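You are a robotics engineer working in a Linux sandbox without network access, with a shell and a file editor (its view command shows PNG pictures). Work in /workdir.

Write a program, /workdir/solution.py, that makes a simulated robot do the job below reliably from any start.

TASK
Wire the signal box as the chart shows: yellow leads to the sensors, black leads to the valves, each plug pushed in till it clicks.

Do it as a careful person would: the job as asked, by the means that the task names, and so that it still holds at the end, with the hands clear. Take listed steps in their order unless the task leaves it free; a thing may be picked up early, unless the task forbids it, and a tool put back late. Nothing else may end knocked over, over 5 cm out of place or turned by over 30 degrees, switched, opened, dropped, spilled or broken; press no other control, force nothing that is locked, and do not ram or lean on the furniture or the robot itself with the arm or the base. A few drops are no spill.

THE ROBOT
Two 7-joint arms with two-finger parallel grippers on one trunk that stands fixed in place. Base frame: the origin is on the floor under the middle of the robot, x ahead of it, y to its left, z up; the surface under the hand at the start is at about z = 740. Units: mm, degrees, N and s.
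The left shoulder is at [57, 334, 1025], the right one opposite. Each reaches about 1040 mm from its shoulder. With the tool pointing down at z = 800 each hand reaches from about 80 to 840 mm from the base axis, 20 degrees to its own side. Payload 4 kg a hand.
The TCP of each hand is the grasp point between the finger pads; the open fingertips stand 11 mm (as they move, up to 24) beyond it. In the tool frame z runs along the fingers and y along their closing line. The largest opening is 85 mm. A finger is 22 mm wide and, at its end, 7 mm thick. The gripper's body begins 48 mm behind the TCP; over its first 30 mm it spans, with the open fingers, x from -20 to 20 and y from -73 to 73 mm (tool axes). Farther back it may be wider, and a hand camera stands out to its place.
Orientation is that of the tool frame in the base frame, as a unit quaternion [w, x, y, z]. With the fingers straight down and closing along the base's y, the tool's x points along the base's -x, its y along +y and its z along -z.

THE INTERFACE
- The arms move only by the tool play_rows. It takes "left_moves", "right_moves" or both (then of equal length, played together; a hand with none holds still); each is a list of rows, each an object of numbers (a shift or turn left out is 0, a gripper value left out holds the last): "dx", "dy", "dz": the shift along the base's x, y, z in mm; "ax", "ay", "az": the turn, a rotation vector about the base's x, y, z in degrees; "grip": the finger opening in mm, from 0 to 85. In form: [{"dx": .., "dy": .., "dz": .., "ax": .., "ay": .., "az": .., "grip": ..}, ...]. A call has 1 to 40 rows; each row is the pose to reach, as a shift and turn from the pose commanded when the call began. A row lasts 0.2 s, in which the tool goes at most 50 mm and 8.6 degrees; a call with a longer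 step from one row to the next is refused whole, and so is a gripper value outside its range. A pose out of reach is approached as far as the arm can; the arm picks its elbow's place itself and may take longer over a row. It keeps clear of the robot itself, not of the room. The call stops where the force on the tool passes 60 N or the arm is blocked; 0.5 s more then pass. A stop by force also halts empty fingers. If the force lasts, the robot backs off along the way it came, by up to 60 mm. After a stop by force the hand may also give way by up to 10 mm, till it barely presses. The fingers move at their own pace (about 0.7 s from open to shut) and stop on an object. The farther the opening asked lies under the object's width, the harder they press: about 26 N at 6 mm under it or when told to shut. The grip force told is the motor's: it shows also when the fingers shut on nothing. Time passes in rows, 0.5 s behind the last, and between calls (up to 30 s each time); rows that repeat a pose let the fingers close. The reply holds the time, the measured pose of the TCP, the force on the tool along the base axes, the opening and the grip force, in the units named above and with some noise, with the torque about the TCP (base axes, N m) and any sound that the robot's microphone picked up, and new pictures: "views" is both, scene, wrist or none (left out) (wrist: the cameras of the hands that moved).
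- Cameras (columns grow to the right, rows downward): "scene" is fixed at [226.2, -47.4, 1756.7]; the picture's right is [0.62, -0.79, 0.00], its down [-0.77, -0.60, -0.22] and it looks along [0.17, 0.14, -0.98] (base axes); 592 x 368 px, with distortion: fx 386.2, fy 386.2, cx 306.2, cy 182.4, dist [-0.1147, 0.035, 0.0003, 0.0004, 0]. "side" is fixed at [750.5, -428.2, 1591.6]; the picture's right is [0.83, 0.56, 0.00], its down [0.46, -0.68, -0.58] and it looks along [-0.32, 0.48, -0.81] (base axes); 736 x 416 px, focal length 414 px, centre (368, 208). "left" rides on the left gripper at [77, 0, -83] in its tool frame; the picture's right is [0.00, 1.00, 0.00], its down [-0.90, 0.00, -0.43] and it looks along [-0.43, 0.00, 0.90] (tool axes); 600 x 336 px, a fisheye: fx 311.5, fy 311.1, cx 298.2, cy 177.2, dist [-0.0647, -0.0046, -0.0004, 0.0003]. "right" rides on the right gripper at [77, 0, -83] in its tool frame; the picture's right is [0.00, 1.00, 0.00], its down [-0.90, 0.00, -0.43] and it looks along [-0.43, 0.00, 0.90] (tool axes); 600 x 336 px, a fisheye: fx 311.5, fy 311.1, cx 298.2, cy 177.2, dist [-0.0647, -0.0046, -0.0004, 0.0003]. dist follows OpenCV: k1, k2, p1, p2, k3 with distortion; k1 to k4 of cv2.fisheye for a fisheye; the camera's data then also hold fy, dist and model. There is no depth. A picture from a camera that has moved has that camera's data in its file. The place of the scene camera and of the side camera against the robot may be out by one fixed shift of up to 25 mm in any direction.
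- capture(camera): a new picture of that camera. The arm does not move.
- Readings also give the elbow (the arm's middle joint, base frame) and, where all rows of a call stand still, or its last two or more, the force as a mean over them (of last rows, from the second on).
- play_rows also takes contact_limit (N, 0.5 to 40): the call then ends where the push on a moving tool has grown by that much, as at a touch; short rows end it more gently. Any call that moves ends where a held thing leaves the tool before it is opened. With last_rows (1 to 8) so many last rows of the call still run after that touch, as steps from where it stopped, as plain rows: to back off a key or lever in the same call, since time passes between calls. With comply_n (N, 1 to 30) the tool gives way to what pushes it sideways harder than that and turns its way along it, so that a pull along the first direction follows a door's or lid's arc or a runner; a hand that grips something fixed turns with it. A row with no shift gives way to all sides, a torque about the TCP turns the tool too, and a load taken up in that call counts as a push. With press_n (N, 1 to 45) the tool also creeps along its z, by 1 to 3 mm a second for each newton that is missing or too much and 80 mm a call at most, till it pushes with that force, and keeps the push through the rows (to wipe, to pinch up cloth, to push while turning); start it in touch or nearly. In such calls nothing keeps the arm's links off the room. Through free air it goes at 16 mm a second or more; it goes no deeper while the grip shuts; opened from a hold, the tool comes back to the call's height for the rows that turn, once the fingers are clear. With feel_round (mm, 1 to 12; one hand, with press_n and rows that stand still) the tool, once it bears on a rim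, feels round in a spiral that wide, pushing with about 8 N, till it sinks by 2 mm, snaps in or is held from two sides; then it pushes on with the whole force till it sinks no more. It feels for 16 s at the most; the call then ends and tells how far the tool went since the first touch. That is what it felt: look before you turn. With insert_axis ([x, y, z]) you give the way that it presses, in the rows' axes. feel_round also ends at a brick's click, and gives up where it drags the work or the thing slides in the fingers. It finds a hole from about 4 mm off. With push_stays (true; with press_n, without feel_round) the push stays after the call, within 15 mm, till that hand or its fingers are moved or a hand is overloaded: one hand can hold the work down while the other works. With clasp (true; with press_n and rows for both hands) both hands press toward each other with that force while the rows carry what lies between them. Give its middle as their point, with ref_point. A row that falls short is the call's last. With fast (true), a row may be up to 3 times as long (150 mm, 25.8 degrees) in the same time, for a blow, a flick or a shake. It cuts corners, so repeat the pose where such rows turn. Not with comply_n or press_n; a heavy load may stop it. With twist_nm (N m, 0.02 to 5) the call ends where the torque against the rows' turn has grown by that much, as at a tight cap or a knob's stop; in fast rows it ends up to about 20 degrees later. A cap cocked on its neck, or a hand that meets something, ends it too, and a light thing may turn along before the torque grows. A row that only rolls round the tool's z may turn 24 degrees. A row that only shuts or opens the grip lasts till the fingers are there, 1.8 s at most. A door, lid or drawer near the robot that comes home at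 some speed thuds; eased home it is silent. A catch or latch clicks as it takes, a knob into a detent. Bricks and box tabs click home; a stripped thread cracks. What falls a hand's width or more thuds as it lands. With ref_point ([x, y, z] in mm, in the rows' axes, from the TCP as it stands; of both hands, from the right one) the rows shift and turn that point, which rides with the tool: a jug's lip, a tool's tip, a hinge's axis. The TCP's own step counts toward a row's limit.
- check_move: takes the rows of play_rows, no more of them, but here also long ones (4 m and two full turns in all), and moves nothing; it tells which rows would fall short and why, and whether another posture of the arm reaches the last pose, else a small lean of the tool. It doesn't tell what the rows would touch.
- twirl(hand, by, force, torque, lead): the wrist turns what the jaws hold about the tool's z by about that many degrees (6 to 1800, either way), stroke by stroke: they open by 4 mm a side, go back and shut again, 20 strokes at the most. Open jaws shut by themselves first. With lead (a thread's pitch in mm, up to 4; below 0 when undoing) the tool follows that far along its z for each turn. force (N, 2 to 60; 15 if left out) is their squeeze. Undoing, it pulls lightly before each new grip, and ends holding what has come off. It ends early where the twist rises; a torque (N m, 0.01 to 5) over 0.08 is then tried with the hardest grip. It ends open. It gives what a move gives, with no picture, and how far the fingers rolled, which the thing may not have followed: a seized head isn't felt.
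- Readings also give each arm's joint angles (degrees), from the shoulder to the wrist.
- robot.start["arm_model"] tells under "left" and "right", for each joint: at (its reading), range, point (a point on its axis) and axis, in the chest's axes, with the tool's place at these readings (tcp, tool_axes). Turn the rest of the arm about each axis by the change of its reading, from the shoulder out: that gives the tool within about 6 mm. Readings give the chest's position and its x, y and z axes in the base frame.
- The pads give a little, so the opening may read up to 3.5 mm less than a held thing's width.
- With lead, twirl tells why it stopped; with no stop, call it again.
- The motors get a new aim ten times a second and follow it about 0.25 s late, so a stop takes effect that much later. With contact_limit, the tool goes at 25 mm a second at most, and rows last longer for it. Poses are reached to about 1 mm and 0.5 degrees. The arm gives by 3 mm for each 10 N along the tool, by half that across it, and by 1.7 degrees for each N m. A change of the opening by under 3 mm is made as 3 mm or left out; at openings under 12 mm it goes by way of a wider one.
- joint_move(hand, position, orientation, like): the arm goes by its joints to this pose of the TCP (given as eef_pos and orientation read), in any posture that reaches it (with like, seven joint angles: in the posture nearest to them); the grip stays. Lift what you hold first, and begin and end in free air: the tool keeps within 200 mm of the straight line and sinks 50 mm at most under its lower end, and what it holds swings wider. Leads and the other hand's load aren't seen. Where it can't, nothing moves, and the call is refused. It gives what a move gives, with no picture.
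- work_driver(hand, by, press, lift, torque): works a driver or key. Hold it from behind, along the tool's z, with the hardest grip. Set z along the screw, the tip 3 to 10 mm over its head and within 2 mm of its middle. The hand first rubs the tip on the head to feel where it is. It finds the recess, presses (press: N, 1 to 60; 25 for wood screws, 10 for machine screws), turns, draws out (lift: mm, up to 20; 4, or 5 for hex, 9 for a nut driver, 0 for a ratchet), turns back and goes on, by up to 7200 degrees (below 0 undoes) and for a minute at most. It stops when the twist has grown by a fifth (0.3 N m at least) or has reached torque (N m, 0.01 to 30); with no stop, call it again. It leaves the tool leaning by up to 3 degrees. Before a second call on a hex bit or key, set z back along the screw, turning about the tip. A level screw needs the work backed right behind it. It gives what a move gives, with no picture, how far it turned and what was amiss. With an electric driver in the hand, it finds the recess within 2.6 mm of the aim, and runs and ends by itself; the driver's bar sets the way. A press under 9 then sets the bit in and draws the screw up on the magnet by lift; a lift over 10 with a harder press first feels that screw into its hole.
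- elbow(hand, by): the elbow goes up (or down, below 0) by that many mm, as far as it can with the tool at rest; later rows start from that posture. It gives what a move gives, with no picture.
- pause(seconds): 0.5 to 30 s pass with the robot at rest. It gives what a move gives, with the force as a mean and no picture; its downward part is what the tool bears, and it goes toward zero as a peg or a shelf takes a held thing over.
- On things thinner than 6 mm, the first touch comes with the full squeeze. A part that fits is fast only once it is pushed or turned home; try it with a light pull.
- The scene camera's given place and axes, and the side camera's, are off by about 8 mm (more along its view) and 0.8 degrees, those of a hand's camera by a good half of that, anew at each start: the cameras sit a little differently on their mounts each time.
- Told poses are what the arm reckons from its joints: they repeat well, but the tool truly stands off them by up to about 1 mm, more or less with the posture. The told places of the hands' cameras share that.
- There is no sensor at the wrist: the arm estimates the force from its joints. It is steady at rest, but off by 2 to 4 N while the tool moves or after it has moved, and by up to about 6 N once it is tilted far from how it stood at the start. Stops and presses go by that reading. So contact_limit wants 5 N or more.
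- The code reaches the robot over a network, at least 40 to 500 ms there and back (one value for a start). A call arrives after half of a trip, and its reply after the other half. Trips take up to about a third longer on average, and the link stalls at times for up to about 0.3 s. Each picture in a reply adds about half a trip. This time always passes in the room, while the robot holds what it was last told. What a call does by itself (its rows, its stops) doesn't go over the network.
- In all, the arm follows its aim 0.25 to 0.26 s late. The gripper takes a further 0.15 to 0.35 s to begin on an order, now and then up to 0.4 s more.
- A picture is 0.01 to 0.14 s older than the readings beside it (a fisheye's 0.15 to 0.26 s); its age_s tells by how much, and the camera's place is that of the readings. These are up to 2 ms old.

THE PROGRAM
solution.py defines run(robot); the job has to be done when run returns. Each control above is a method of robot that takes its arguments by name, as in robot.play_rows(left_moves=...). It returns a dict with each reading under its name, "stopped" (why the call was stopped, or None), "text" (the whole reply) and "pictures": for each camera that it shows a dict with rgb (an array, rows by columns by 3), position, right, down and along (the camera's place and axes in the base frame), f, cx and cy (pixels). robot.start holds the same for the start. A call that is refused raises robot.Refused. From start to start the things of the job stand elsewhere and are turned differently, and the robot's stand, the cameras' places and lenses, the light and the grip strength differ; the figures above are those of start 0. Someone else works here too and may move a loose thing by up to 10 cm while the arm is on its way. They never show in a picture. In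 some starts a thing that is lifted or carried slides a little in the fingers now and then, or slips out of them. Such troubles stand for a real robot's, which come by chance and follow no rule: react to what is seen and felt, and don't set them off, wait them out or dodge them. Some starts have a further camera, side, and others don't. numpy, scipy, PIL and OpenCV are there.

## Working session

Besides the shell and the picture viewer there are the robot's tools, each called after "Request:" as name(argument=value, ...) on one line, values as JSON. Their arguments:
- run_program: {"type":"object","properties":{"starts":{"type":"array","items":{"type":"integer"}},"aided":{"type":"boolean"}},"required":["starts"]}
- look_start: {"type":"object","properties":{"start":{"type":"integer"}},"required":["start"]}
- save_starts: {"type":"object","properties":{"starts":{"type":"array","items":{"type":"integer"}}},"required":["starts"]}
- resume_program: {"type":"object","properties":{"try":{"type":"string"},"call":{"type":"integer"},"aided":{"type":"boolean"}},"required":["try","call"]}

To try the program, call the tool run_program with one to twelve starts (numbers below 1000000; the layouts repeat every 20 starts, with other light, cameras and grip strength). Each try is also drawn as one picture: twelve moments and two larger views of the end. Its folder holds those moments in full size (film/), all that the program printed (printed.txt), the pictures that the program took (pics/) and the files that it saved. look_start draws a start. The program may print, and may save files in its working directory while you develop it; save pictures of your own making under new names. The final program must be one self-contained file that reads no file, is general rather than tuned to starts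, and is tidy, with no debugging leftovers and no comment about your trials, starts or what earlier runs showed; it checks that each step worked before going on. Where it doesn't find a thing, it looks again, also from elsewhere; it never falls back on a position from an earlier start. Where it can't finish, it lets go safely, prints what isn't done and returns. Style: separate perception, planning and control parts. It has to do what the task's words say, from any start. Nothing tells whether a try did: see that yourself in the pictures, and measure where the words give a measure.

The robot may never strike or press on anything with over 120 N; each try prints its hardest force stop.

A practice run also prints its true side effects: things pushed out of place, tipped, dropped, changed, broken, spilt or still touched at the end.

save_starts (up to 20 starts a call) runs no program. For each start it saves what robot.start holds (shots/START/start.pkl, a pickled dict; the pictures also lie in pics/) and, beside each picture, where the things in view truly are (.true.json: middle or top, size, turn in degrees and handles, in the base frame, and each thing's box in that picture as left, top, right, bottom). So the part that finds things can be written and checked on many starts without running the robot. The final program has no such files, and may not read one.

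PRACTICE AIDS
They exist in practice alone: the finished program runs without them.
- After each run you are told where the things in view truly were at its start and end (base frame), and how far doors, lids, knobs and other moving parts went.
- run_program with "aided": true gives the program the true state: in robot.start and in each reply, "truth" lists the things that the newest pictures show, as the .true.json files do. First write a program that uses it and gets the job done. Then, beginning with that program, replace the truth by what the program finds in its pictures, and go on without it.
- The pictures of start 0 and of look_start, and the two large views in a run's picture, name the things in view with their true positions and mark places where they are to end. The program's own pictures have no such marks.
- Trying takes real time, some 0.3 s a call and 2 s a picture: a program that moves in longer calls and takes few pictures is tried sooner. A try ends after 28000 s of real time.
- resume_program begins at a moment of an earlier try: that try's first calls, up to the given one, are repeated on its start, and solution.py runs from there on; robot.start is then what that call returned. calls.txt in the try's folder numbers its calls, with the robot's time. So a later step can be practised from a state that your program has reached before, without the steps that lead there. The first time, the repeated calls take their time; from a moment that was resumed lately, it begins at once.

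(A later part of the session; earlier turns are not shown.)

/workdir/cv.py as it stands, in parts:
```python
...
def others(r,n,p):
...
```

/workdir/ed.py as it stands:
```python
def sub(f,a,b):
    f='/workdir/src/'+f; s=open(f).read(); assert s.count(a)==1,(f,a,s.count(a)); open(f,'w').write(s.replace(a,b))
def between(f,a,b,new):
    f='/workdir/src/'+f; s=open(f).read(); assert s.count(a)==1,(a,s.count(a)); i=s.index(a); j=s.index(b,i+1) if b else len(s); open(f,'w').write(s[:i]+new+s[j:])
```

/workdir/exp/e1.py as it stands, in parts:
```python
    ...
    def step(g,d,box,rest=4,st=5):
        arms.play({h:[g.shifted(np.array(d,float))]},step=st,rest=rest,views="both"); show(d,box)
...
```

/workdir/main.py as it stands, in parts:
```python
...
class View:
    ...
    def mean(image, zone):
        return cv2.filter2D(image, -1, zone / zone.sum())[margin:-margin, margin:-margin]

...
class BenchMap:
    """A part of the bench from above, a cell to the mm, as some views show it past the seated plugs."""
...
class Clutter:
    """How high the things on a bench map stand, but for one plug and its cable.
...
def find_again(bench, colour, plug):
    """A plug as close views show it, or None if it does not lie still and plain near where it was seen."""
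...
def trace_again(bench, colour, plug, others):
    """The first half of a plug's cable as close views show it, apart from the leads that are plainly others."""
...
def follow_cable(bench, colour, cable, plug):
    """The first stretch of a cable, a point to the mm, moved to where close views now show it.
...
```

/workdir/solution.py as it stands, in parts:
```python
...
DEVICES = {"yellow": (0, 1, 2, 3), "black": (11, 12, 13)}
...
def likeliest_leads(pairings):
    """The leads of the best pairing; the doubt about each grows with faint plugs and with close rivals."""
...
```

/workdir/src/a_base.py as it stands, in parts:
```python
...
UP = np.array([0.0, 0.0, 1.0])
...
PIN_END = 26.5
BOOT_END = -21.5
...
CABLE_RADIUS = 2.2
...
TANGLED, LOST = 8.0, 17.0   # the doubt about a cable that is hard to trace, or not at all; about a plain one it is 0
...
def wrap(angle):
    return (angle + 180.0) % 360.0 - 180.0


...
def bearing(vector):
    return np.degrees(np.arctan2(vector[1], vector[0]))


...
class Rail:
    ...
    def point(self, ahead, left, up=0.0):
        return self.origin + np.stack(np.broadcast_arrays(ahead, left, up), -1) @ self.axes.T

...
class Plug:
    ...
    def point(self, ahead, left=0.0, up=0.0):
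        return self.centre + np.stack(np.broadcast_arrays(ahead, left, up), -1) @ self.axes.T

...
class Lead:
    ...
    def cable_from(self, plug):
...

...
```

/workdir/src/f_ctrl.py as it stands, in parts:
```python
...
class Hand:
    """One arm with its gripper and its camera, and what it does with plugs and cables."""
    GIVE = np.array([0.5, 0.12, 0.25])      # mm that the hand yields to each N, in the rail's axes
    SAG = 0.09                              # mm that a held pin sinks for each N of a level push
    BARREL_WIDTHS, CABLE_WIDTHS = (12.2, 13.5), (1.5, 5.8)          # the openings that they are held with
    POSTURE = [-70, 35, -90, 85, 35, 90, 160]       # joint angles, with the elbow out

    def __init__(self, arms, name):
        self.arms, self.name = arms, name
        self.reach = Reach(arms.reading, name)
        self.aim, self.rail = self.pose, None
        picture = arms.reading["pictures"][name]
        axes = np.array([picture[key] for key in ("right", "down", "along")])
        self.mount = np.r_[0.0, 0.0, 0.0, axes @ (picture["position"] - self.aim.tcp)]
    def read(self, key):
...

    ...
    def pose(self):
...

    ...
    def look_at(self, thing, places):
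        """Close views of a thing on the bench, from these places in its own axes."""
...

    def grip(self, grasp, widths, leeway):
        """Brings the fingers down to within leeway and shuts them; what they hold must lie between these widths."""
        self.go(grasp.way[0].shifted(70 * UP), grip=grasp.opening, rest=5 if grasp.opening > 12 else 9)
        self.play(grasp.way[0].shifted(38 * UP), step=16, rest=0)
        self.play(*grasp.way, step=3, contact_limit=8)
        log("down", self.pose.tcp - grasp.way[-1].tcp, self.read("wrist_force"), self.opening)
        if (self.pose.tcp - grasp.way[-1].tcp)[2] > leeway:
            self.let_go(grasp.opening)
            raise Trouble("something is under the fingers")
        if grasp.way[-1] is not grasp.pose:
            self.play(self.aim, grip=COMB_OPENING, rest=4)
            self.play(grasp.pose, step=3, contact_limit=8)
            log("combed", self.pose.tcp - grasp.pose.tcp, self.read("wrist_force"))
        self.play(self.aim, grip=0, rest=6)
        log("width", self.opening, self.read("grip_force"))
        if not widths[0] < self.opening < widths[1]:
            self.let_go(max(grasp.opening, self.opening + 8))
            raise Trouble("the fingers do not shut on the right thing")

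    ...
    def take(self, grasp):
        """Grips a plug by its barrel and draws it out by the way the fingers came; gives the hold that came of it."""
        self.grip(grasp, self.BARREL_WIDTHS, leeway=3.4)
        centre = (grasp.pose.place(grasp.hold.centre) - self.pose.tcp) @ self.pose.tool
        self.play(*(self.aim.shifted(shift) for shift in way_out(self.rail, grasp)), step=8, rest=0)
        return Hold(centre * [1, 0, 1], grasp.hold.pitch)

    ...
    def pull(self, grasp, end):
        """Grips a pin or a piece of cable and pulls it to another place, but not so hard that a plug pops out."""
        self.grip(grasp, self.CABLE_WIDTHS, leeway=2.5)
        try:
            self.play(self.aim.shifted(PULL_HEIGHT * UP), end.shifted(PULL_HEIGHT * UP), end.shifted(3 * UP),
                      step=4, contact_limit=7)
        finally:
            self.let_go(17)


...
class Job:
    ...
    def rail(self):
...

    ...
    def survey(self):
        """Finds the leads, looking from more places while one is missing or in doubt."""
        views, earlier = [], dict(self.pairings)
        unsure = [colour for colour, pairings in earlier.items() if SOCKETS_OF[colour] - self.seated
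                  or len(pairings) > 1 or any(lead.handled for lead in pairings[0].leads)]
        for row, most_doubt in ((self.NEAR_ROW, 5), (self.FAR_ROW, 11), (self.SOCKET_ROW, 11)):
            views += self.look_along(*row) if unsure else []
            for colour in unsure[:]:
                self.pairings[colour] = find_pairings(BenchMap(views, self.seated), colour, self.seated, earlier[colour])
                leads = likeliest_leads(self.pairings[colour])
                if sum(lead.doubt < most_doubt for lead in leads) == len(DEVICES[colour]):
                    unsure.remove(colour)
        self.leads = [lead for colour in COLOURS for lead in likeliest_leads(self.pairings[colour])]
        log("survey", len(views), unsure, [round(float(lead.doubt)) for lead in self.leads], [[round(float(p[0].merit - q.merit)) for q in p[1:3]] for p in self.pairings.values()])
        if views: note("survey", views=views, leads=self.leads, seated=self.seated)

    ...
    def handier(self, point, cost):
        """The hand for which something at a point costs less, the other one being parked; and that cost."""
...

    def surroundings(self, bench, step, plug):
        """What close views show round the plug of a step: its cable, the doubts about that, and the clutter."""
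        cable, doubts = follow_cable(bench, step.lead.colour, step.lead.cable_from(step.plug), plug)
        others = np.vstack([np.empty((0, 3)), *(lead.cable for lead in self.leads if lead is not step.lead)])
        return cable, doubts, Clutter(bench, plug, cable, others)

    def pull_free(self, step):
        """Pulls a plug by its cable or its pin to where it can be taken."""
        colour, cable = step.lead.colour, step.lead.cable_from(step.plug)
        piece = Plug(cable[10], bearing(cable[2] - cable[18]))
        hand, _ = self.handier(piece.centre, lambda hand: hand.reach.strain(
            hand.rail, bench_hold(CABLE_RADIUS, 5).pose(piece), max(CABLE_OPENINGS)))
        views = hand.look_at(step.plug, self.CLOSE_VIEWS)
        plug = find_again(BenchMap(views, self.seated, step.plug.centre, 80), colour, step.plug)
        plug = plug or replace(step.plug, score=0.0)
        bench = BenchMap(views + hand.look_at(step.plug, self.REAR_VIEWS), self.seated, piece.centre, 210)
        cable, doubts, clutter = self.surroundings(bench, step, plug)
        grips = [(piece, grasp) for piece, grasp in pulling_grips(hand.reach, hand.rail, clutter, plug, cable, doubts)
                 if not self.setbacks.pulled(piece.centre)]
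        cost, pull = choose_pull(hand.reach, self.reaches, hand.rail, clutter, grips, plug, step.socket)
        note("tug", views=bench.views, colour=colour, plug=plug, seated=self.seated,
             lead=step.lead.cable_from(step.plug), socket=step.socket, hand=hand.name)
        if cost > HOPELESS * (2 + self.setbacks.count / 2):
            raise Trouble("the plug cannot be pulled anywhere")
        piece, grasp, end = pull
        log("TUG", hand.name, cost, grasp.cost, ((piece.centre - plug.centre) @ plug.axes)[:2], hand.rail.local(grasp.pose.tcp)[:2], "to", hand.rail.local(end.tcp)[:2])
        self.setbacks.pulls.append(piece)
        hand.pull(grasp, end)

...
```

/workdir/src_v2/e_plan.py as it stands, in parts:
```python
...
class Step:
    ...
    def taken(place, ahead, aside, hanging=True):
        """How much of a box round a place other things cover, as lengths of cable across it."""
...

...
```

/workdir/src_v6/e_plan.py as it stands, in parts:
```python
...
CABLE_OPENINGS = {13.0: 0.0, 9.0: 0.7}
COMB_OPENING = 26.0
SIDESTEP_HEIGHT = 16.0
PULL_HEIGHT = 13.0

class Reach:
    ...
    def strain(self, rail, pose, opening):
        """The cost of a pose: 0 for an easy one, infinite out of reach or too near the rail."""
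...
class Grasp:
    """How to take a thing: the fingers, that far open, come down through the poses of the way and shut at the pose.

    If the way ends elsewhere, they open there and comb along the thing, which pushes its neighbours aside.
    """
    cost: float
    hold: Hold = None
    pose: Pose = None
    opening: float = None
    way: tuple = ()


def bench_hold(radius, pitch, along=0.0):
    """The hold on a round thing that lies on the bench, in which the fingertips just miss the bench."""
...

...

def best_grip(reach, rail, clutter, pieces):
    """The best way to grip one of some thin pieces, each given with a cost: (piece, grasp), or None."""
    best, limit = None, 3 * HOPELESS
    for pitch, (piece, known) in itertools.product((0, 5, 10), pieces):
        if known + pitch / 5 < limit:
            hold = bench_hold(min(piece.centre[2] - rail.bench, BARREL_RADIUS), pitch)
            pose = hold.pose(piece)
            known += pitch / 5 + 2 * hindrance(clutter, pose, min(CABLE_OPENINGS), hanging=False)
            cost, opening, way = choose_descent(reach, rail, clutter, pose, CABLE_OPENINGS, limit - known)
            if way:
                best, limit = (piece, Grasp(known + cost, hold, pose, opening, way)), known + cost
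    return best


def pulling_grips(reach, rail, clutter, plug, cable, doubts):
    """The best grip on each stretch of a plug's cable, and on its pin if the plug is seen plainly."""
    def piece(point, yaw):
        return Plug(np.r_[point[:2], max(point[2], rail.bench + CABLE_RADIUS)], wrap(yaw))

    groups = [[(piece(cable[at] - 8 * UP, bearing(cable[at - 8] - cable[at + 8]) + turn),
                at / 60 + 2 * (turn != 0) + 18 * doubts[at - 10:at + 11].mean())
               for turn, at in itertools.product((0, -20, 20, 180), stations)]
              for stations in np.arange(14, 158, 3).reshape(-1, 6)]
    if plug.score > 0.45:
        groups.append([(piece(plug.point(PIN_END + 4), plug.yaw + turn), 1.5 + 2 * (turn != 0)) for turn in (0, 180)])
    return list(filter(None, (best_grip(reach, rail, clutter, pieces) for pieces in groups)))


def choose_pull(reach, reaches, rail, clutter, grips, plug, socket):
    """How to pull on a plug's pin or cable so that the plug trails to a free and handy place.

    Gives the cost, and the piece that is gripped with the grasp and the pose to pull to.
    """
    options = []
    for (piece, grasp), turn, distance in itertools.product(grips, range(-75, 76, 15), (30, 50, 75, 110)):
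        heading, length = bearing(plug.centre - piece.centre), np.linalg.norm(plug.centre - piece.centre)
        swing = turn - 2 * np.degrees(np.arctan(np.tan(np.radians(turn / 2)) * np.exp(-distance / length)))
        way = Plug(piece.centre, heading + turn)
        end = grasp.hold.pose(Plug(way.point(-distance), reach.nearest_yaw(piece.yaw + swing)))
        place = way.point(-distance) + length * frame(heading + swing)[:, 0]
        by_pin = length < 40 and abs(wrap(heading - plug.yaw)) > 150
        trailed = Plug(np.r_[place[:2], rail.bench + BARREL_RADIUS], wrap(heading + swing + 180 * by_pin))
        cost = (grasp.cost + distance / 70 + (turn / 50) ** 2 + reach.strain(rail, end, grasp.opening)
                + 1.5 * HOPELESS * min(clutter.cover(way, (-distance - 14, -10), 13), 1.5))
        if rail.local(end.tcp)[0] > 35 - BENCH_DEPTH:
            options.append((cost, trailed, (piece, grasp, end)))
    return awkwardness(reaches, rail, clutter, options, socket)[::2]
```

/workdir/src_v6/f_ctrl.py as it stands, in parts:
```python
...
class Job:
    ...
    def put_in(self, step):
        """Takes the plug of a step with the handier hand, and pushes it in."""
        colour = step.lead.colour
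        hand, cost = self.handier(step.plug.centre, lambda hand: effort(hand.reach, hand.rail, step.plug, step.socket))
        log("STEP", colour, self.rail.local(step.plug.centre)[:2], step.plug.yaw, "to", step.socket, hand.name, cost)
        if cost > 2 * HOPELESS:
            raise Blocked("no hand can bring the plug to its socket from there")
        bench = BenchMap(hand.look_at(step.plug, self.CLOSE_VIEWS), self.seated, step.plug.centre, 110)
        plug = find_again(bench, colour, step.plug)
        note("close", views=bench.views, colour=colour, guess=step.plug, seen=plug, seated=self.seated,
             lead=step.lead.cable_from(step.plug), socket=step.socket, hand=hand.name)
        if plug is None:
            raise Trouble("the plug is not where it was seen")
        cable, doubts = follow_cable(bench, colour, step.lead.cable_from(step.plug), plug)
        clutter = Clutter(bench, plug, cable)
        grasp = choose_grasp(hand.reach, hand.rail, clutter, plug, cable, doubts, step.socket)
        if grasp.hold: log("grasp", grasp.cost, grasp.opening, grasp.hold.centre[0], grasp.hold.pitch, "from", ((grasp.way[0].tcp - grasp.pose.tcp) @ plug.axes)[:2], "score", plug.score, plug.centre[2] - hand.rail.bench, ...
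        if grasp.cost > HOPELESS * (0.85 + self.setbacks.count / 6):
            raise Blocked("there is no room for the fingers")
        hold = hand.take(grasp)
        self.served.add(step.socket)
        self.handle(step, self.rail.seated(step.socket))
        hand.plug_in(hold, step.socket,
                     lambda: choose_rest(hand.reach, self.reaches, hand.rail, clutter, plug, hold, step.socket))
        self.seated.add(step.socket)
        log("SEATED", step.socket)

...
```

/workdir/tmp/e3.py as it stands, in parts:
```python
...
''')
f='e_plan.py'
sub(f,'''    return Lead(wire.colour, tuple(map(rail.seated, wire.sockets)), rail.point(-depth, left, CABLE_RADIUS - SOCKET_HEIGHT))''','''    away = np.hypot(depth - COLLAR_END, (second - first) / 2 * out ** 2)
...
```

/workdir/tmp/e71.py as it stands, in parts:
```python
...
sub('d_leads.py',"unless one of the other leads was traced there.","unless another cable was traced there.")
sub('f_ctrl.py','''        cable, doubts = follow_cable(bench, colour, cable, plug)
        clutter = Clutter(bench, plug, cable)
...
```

View /workdir/tmp/a.png

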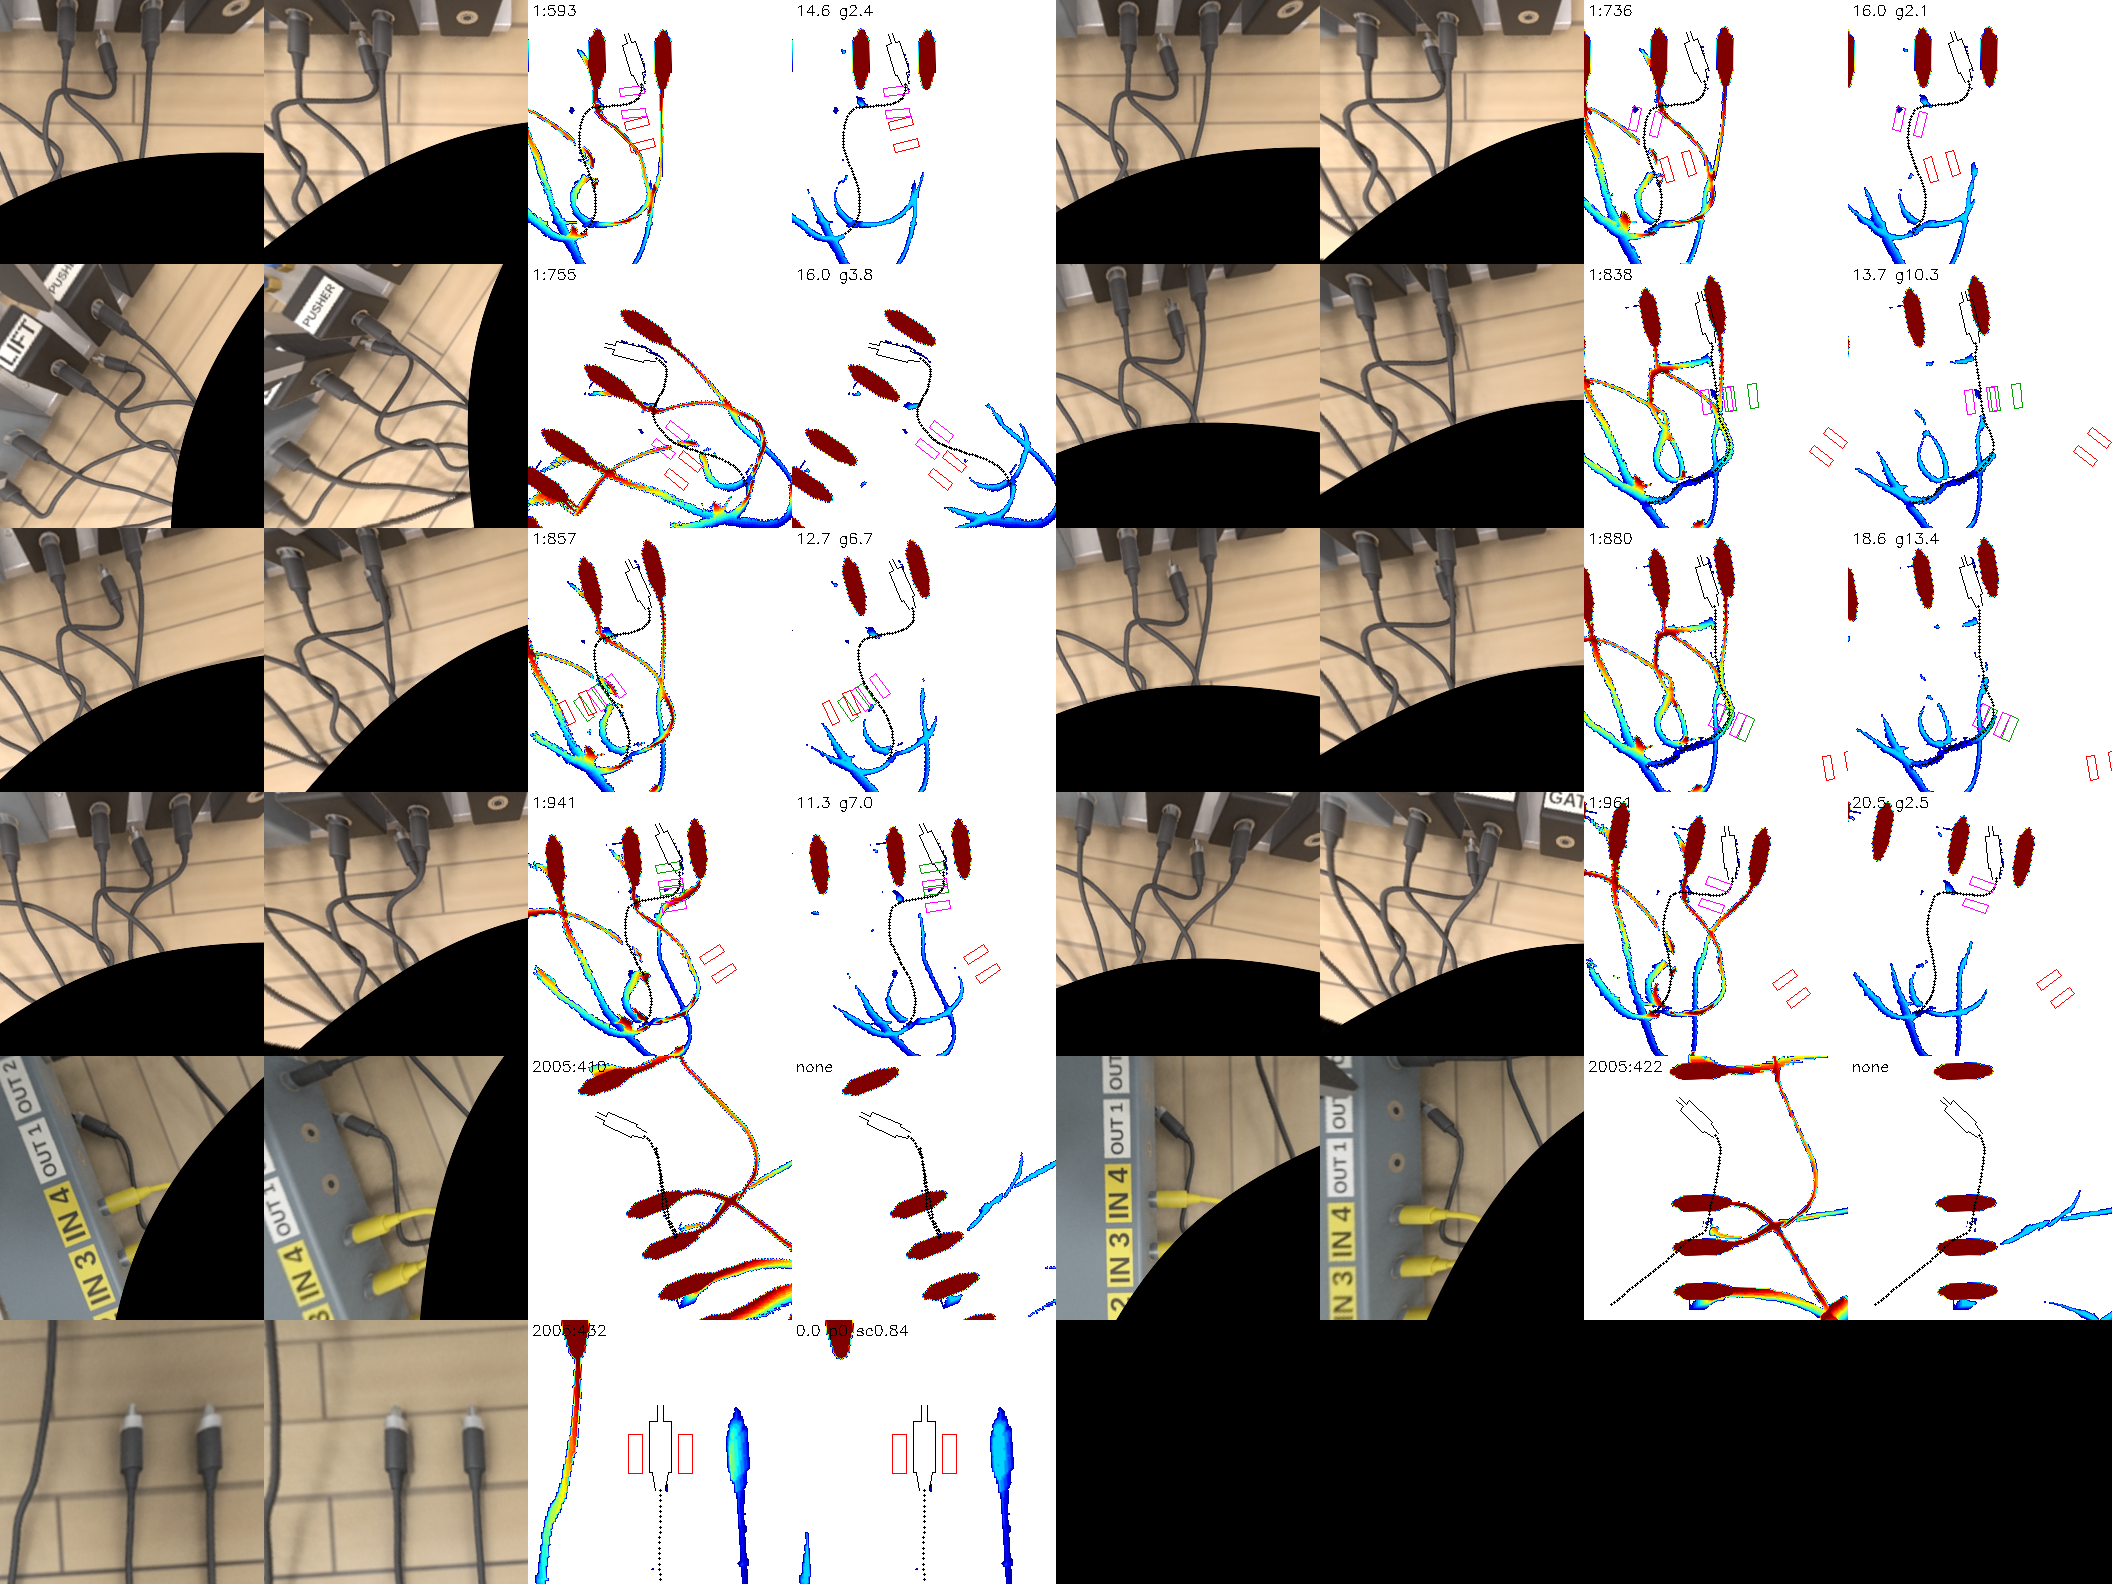

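```bash
cd /workdir && export OMP_NUM_THREADS=1 OPENBLAS_NUM_THREADS=1 && cat > tmp/e73.py <<'EOF'
from ed import *
sub('e_plan.py','''COMB_OPENING = 26.0
''','''COMB_OPENING = 26.0
BARREL_WIDTHS, BOOT_WIDTHS, CABLE_WIDTHS = (12.2, 13.5), (1.5, 9.5), (1.5, 5.8)     # what the shut fingers read
''')
sub('e_plan.py','''    way: tuple = ()

''','''    way: tuple = ()
    widths: tuple = BARREL_WIDTHS

''')
sub('e_plan.py','def best_grip(reach, rail, clutter, pieces):','def best_grip(reach, rail, clutter, pieces, widths):')
sub('e_plan.py','itertools.product((0, 5, 10), pieces)','itertools.product((0, 5, 10, 20), pieces)')
sub('e_plan.py','Grasp(known + cost, hold, pose, opening, way))','Grasp(known + cost, hold, pose, opening, way, widths))')
between('e_plan.py','''    """The best grip on each stretch of a plug's cable''','def choose_pull(',
'''    """The best grip on each stretch of a plug's cable, and on its pin and its boot if the plug is seen plainly."""
    def piece(point, yaw):
        return Plug(np.r_[point[:2], max(point[2], rail.bench + CABLE_RADIUS)], wrap(yaw))

    groups = [([(piece(cable[at] - 8 * UP, bearing(cable[at - 8] - cable[at + 8]) + turn),
                 at / 60 + 2 * (turn != 0) + 18 * doubts[at - 10:at + 11].mean())
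                for turn, at in itertools.product((0, -20, 20, 180), stations)], CABLE_WIDTHS)
              for stations in np.arange(14, 158, 3).reshape(-1, 6)]
    if plug.score > 0.45:
        groups += [([(piece(plug.point(along), plug.yaw + turn), 1.5 + 2 * (turn != 0)) for turn in (0, 180)], widths)
                   for along, widths in ((PIN_END + 4, CABLE_WIDTHS), (BOOT_END - 4, BOOT_WIDTHS))]
    return list(filter(None, (best_grip(reach, rail, clutter, *group) for group in groups)))


''')
sub('f_ctrl.py','''    BARREL_WIDTHS, CABLE_WIDTHS = (12.2, 13.5), (1.5, 5.8)          # the openings that they are held with
''','')
sub('f_ctrl.py','''    def grip(self, grasp, widths, leeway):
        """Brings the fingers down to within leeway and shuts them; what they hold must lie between these widths."""''','''    def grip(self, grasp, leeway=3.4):
        """Brings the fingers down to within leeway, shuts them and checks the width of what they hold."""''')
sub('f_ctrl.py','if not widths[0] < self.opening < widths[1]:','if not grasp.widths[0] < self.opening < grasp.widths[1]:')
s=open('/workdir/src/f_ctrl.py').read()
s=s.replace('self.grip(grasp, self.BARREL_WIDTHS, leeway=3.4)','self.grip(grasp)').replace('self.grip(grasp, self.CABLE_WIDTHS, leeway=2.5)','self.grip(grasp, leeway=2.5)')
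open('/workdir/src/f_ctrl.py','w').write(s)
between('f_ctrl.py','    def surroundings(self','        grips = [(piece',
'''    def others(self, step):
        return [lead for lead in self.leads if lead is not step.lead]

    def pull_free(self, step):
        """Pulls a plug by its cable or its pin to where it can be taken."""
        colour, cable = step.lead.colour, step.lead.cable_from(step.plug)
        piece = Plug(cable[10], bearing(cable[2] - cable[18]))
        hand, _ = self.handier(piece.centre, lambda hand: hand.reach.strain(
            hand.rail, bench_hold(CABLE_RADIUS, 5).pose(piece), max(CABLE_OPENINGS)))
        views = hand.look_at(step.plug, self.CLOSE_VIEWS)
        plug = find_again(BenchMap(views, self.seated, step.plug.centre, 80), colour, step.plug)
        plug = plug or replace(step.plug, score=0.0)
        bench = BenchMap(views + hand.look_at(step.plug, self.REAR_VIEWS), self.seated, piece.centre, 210)
        if step.lead.doubt > TANGLED:
            cable = trace_again(bench, colour, plug, self.others(step))
        cable, doubts = follow_cable(bench, colour, cable, plug)
        clutter = Clutter(bench, plug, cable, self.others(step))
''')
sub('f_ctrl.py','''        cable, doubts, clutter = self.surroundings(bench, step, plug)
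''','''        cable, doubts = follow_cable(bench, colour, step.lead.cable_from(step.plug), plug)
        clutter = Clutter(bench, plug, cable, self.others(step))
''')
EOF
PYTHONPATH=. python tmp/e73.py && python cv.py 018_start1:593,838,880,689 017_start2005:410,422,482,365,322 018_start3:303,261 016_start44:405-420
```

```text
018_start1 593 tug 14.6 g2.4 doubt 15 4.5s
018_start1 689 tug 7.0 g0.4 doubt -1 2.5s
018_start1 838 tug 13.7 g10.3 doubt 14 4.3s
018_start1 880 tug 18.6 g13.4 doubt 12 4.0s
017_start2005 322 tug 5.7 g1.7 doubt -3 3.5s
017_start2005 365 tug 0.8 g0.2 doubt -3 2.4s
017_start2005 410 tug 6.9 g6.2 doubt 17 3.4s
017_start2005 422 tug 6.9 g6.2 doubt 14 3.3s
017_start2005 482 tug none doubt 19 3.6s
018_start3 261 tug 10.9 g4.3 doubt 0 3.1s
018_start3 303 tug 1.6 g0.2 doubt 2 2.5s
016_start44 411 tug 22.9 g2.1 doubt -2 2.7s
```

View /workdir/tmp/a.png

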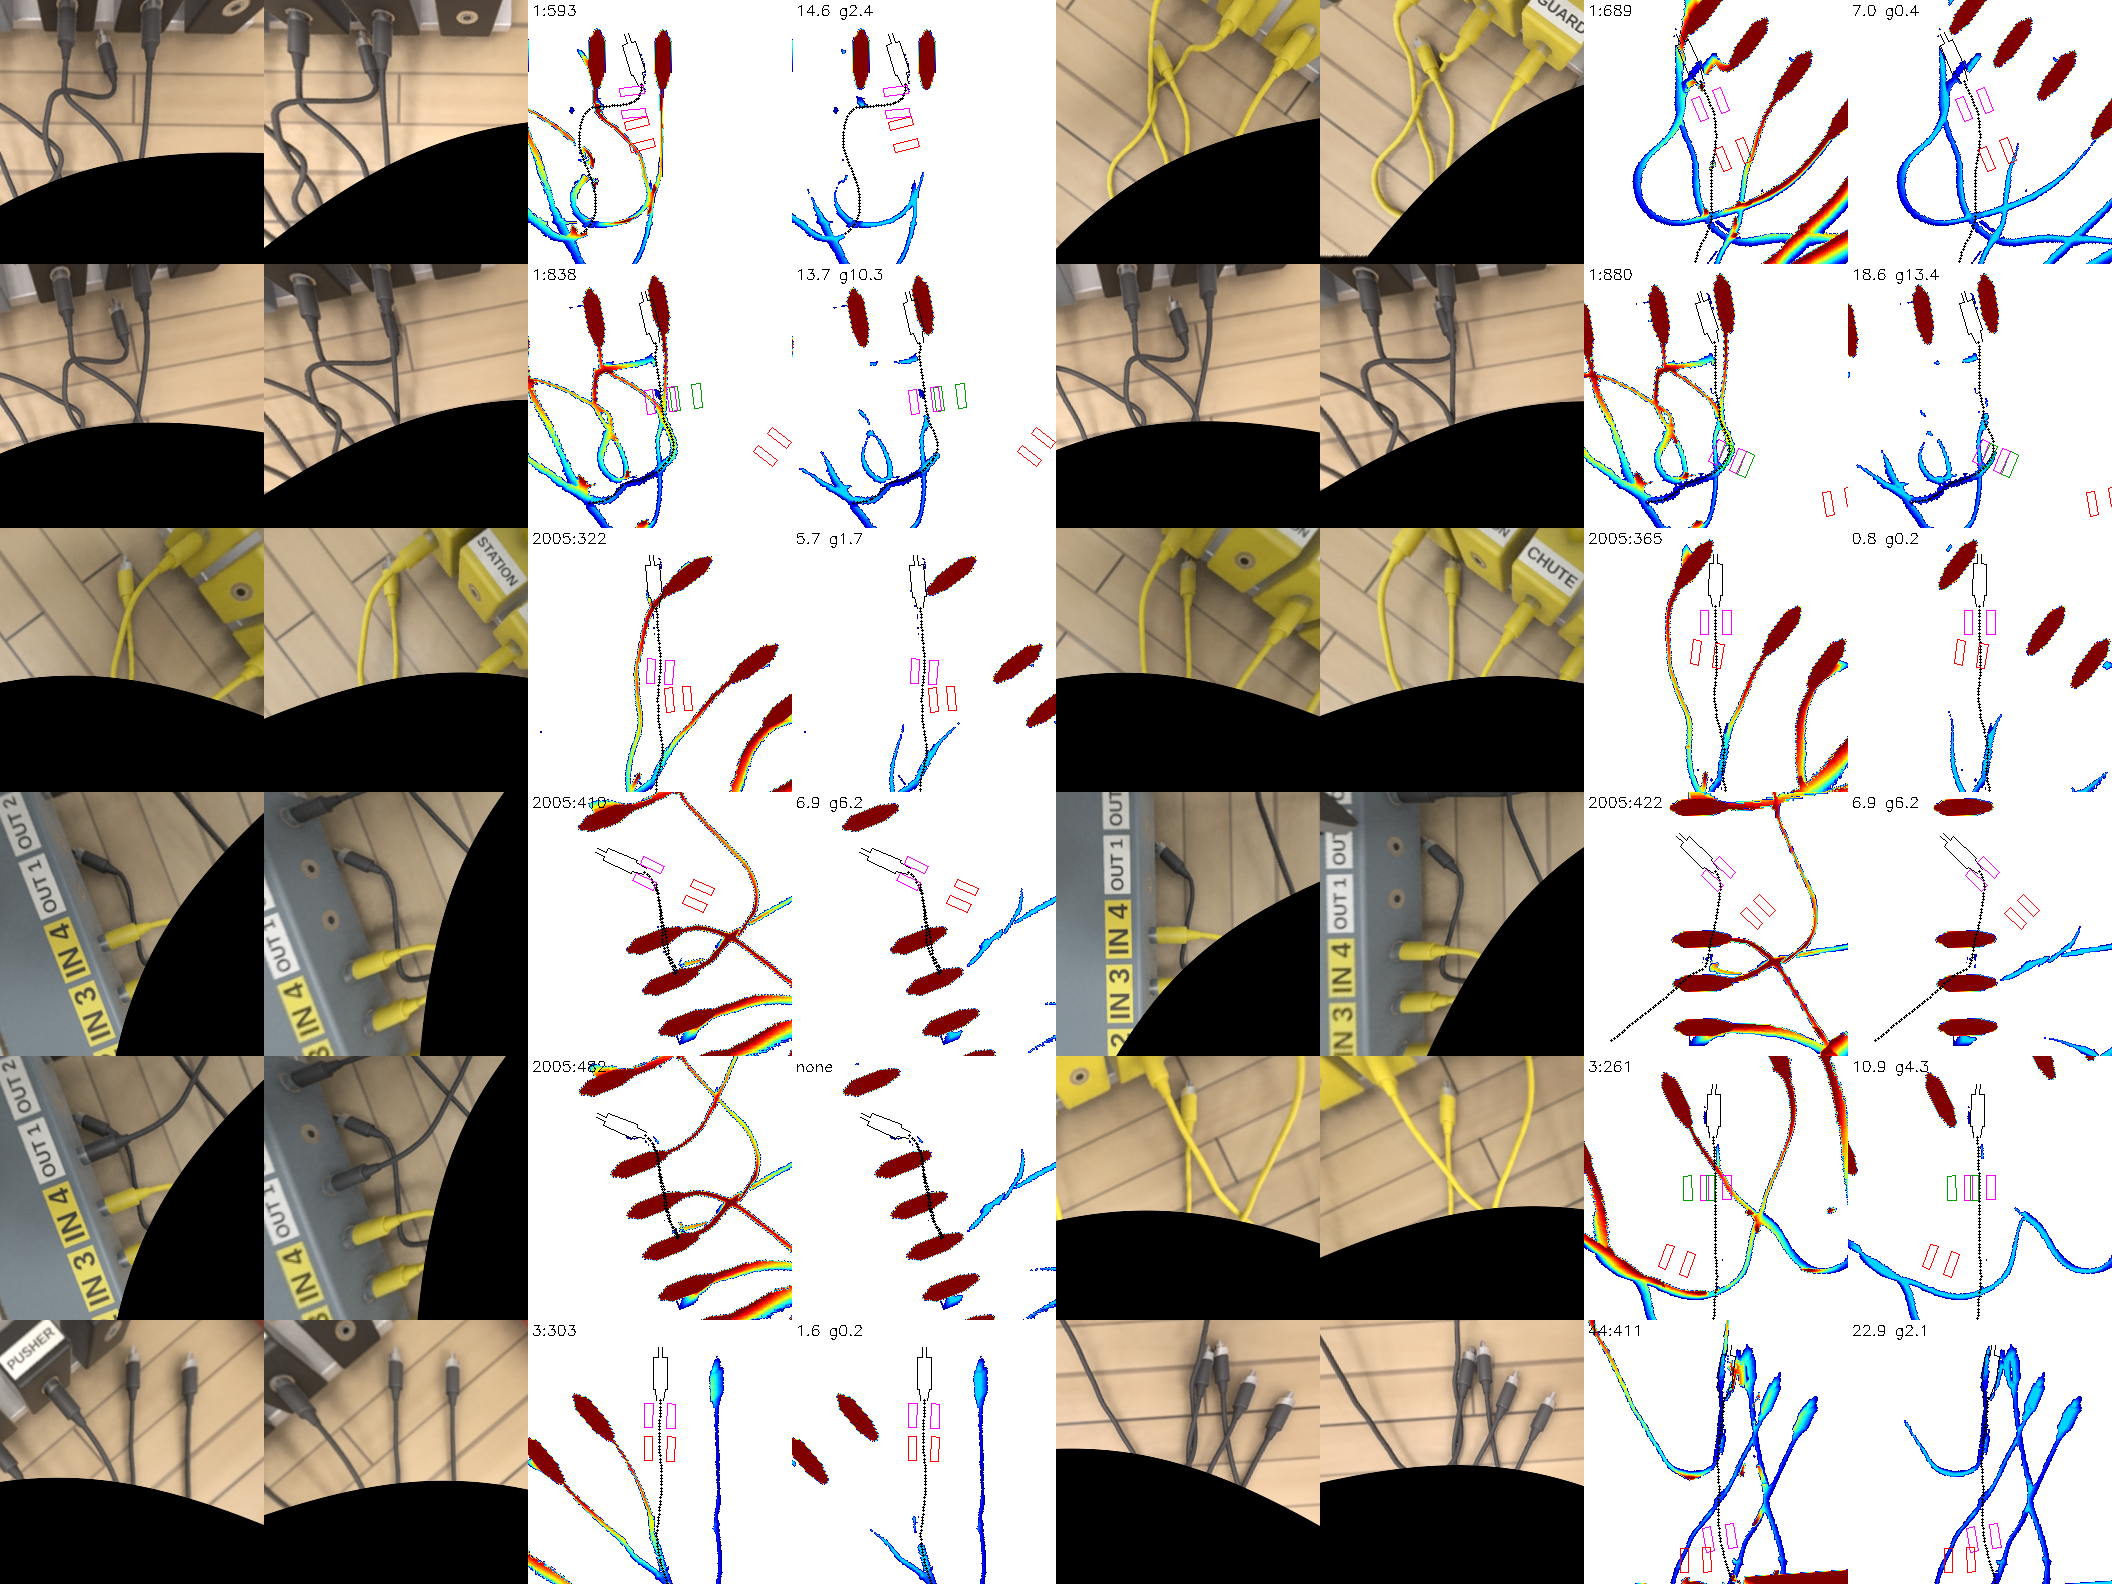

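```bash
cd /workdir && export OMP_NUM_THREADS=1 OPENBLAS_NUM_THREADS=1 && cat > tmp/e74.py <<'EOF'
from ed import *
sub('f_ctrl.py','''                leads = likeliest_leads(self.pairings[colour])
                if sum(lead.doubt < most_doubt for lead in leads) == len(DEVICES[colour]):
''','''                leads, rivals = likeliest_leads(self.pairings[colour]), self.pairings[colour][1:]
                if sum(lead.doubt < most_doubt or not (lead.loose or rivals) for lead in leads) == len(DEVICES[colour]):
''')
EOF
PYTHONPATH=. python tmp/e74.py && sh build.sh && python -m pyflakes solution.py 2>&1 | head; rm -rf src_v7; cp -r src src_v7; grep -n "survey(self" -A18 solution.py | cut -c1-140; (sleep 400; top -b -n 1 | head -15 > tmp/top.txt) > /dev/null 2>&1 &
```

```text
python3.13: No module named pyflakes
1687:    def survey(self):
1688-        """Finds the leads, looking from more places while one is missing or in doubt."""
1689-        views, earlier = [], dict(self.pairings)
1690-        unsure = [colour for colour, pairings in earlier.items() if SOCKETS_OF[colour] - self.seated
1691-                  or len(pairings) > 1 or any(lead.handled for lead in pairings[0].leads)]
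1692-        for row, most_doubt in ((self.NEAR_ROW, 5), (self.FAR_ROW, 11), (self.SOCKET_ROW, 11)):
1693-            views += self.look_along(*row) if unsure else []
1694-            for colour in unsure[:]:
1695-                self.pairings[colour] = find_pairings(BenchMap(views, self.seated), colour, self.seated, earlier[colour])
1696-                leads, rivals = likeliest_leads(self.pairings[colour]), self.pairings[colour][1:]
1697-                if sum(lead.doubt < most_doubt or not (lead.loose or rivals) for lead in leads) == len(DEVICES[colour]):
1698-                    unsure.remove(colour)
1699-        self.leads = [lead for colour in COLOURS for lead in likeliest_leads(self.pairings[colour])]
1700-        log("survey", len(views), unsure, [round(float(lead.doubt)) for lead in self.leads], [[round(float(p[0].merit - q.merit)) for q
1701-        if views: note("survey", views=views, leads=self.leads, seated=self.seated)
1702-
1703-    def handle(self, step, moved):
1704-        """Notes for the next survey that a step's lead is touched, and where its plug is moved."""
1705-        for pairing in self.pairings[step.lead.colour]:
```

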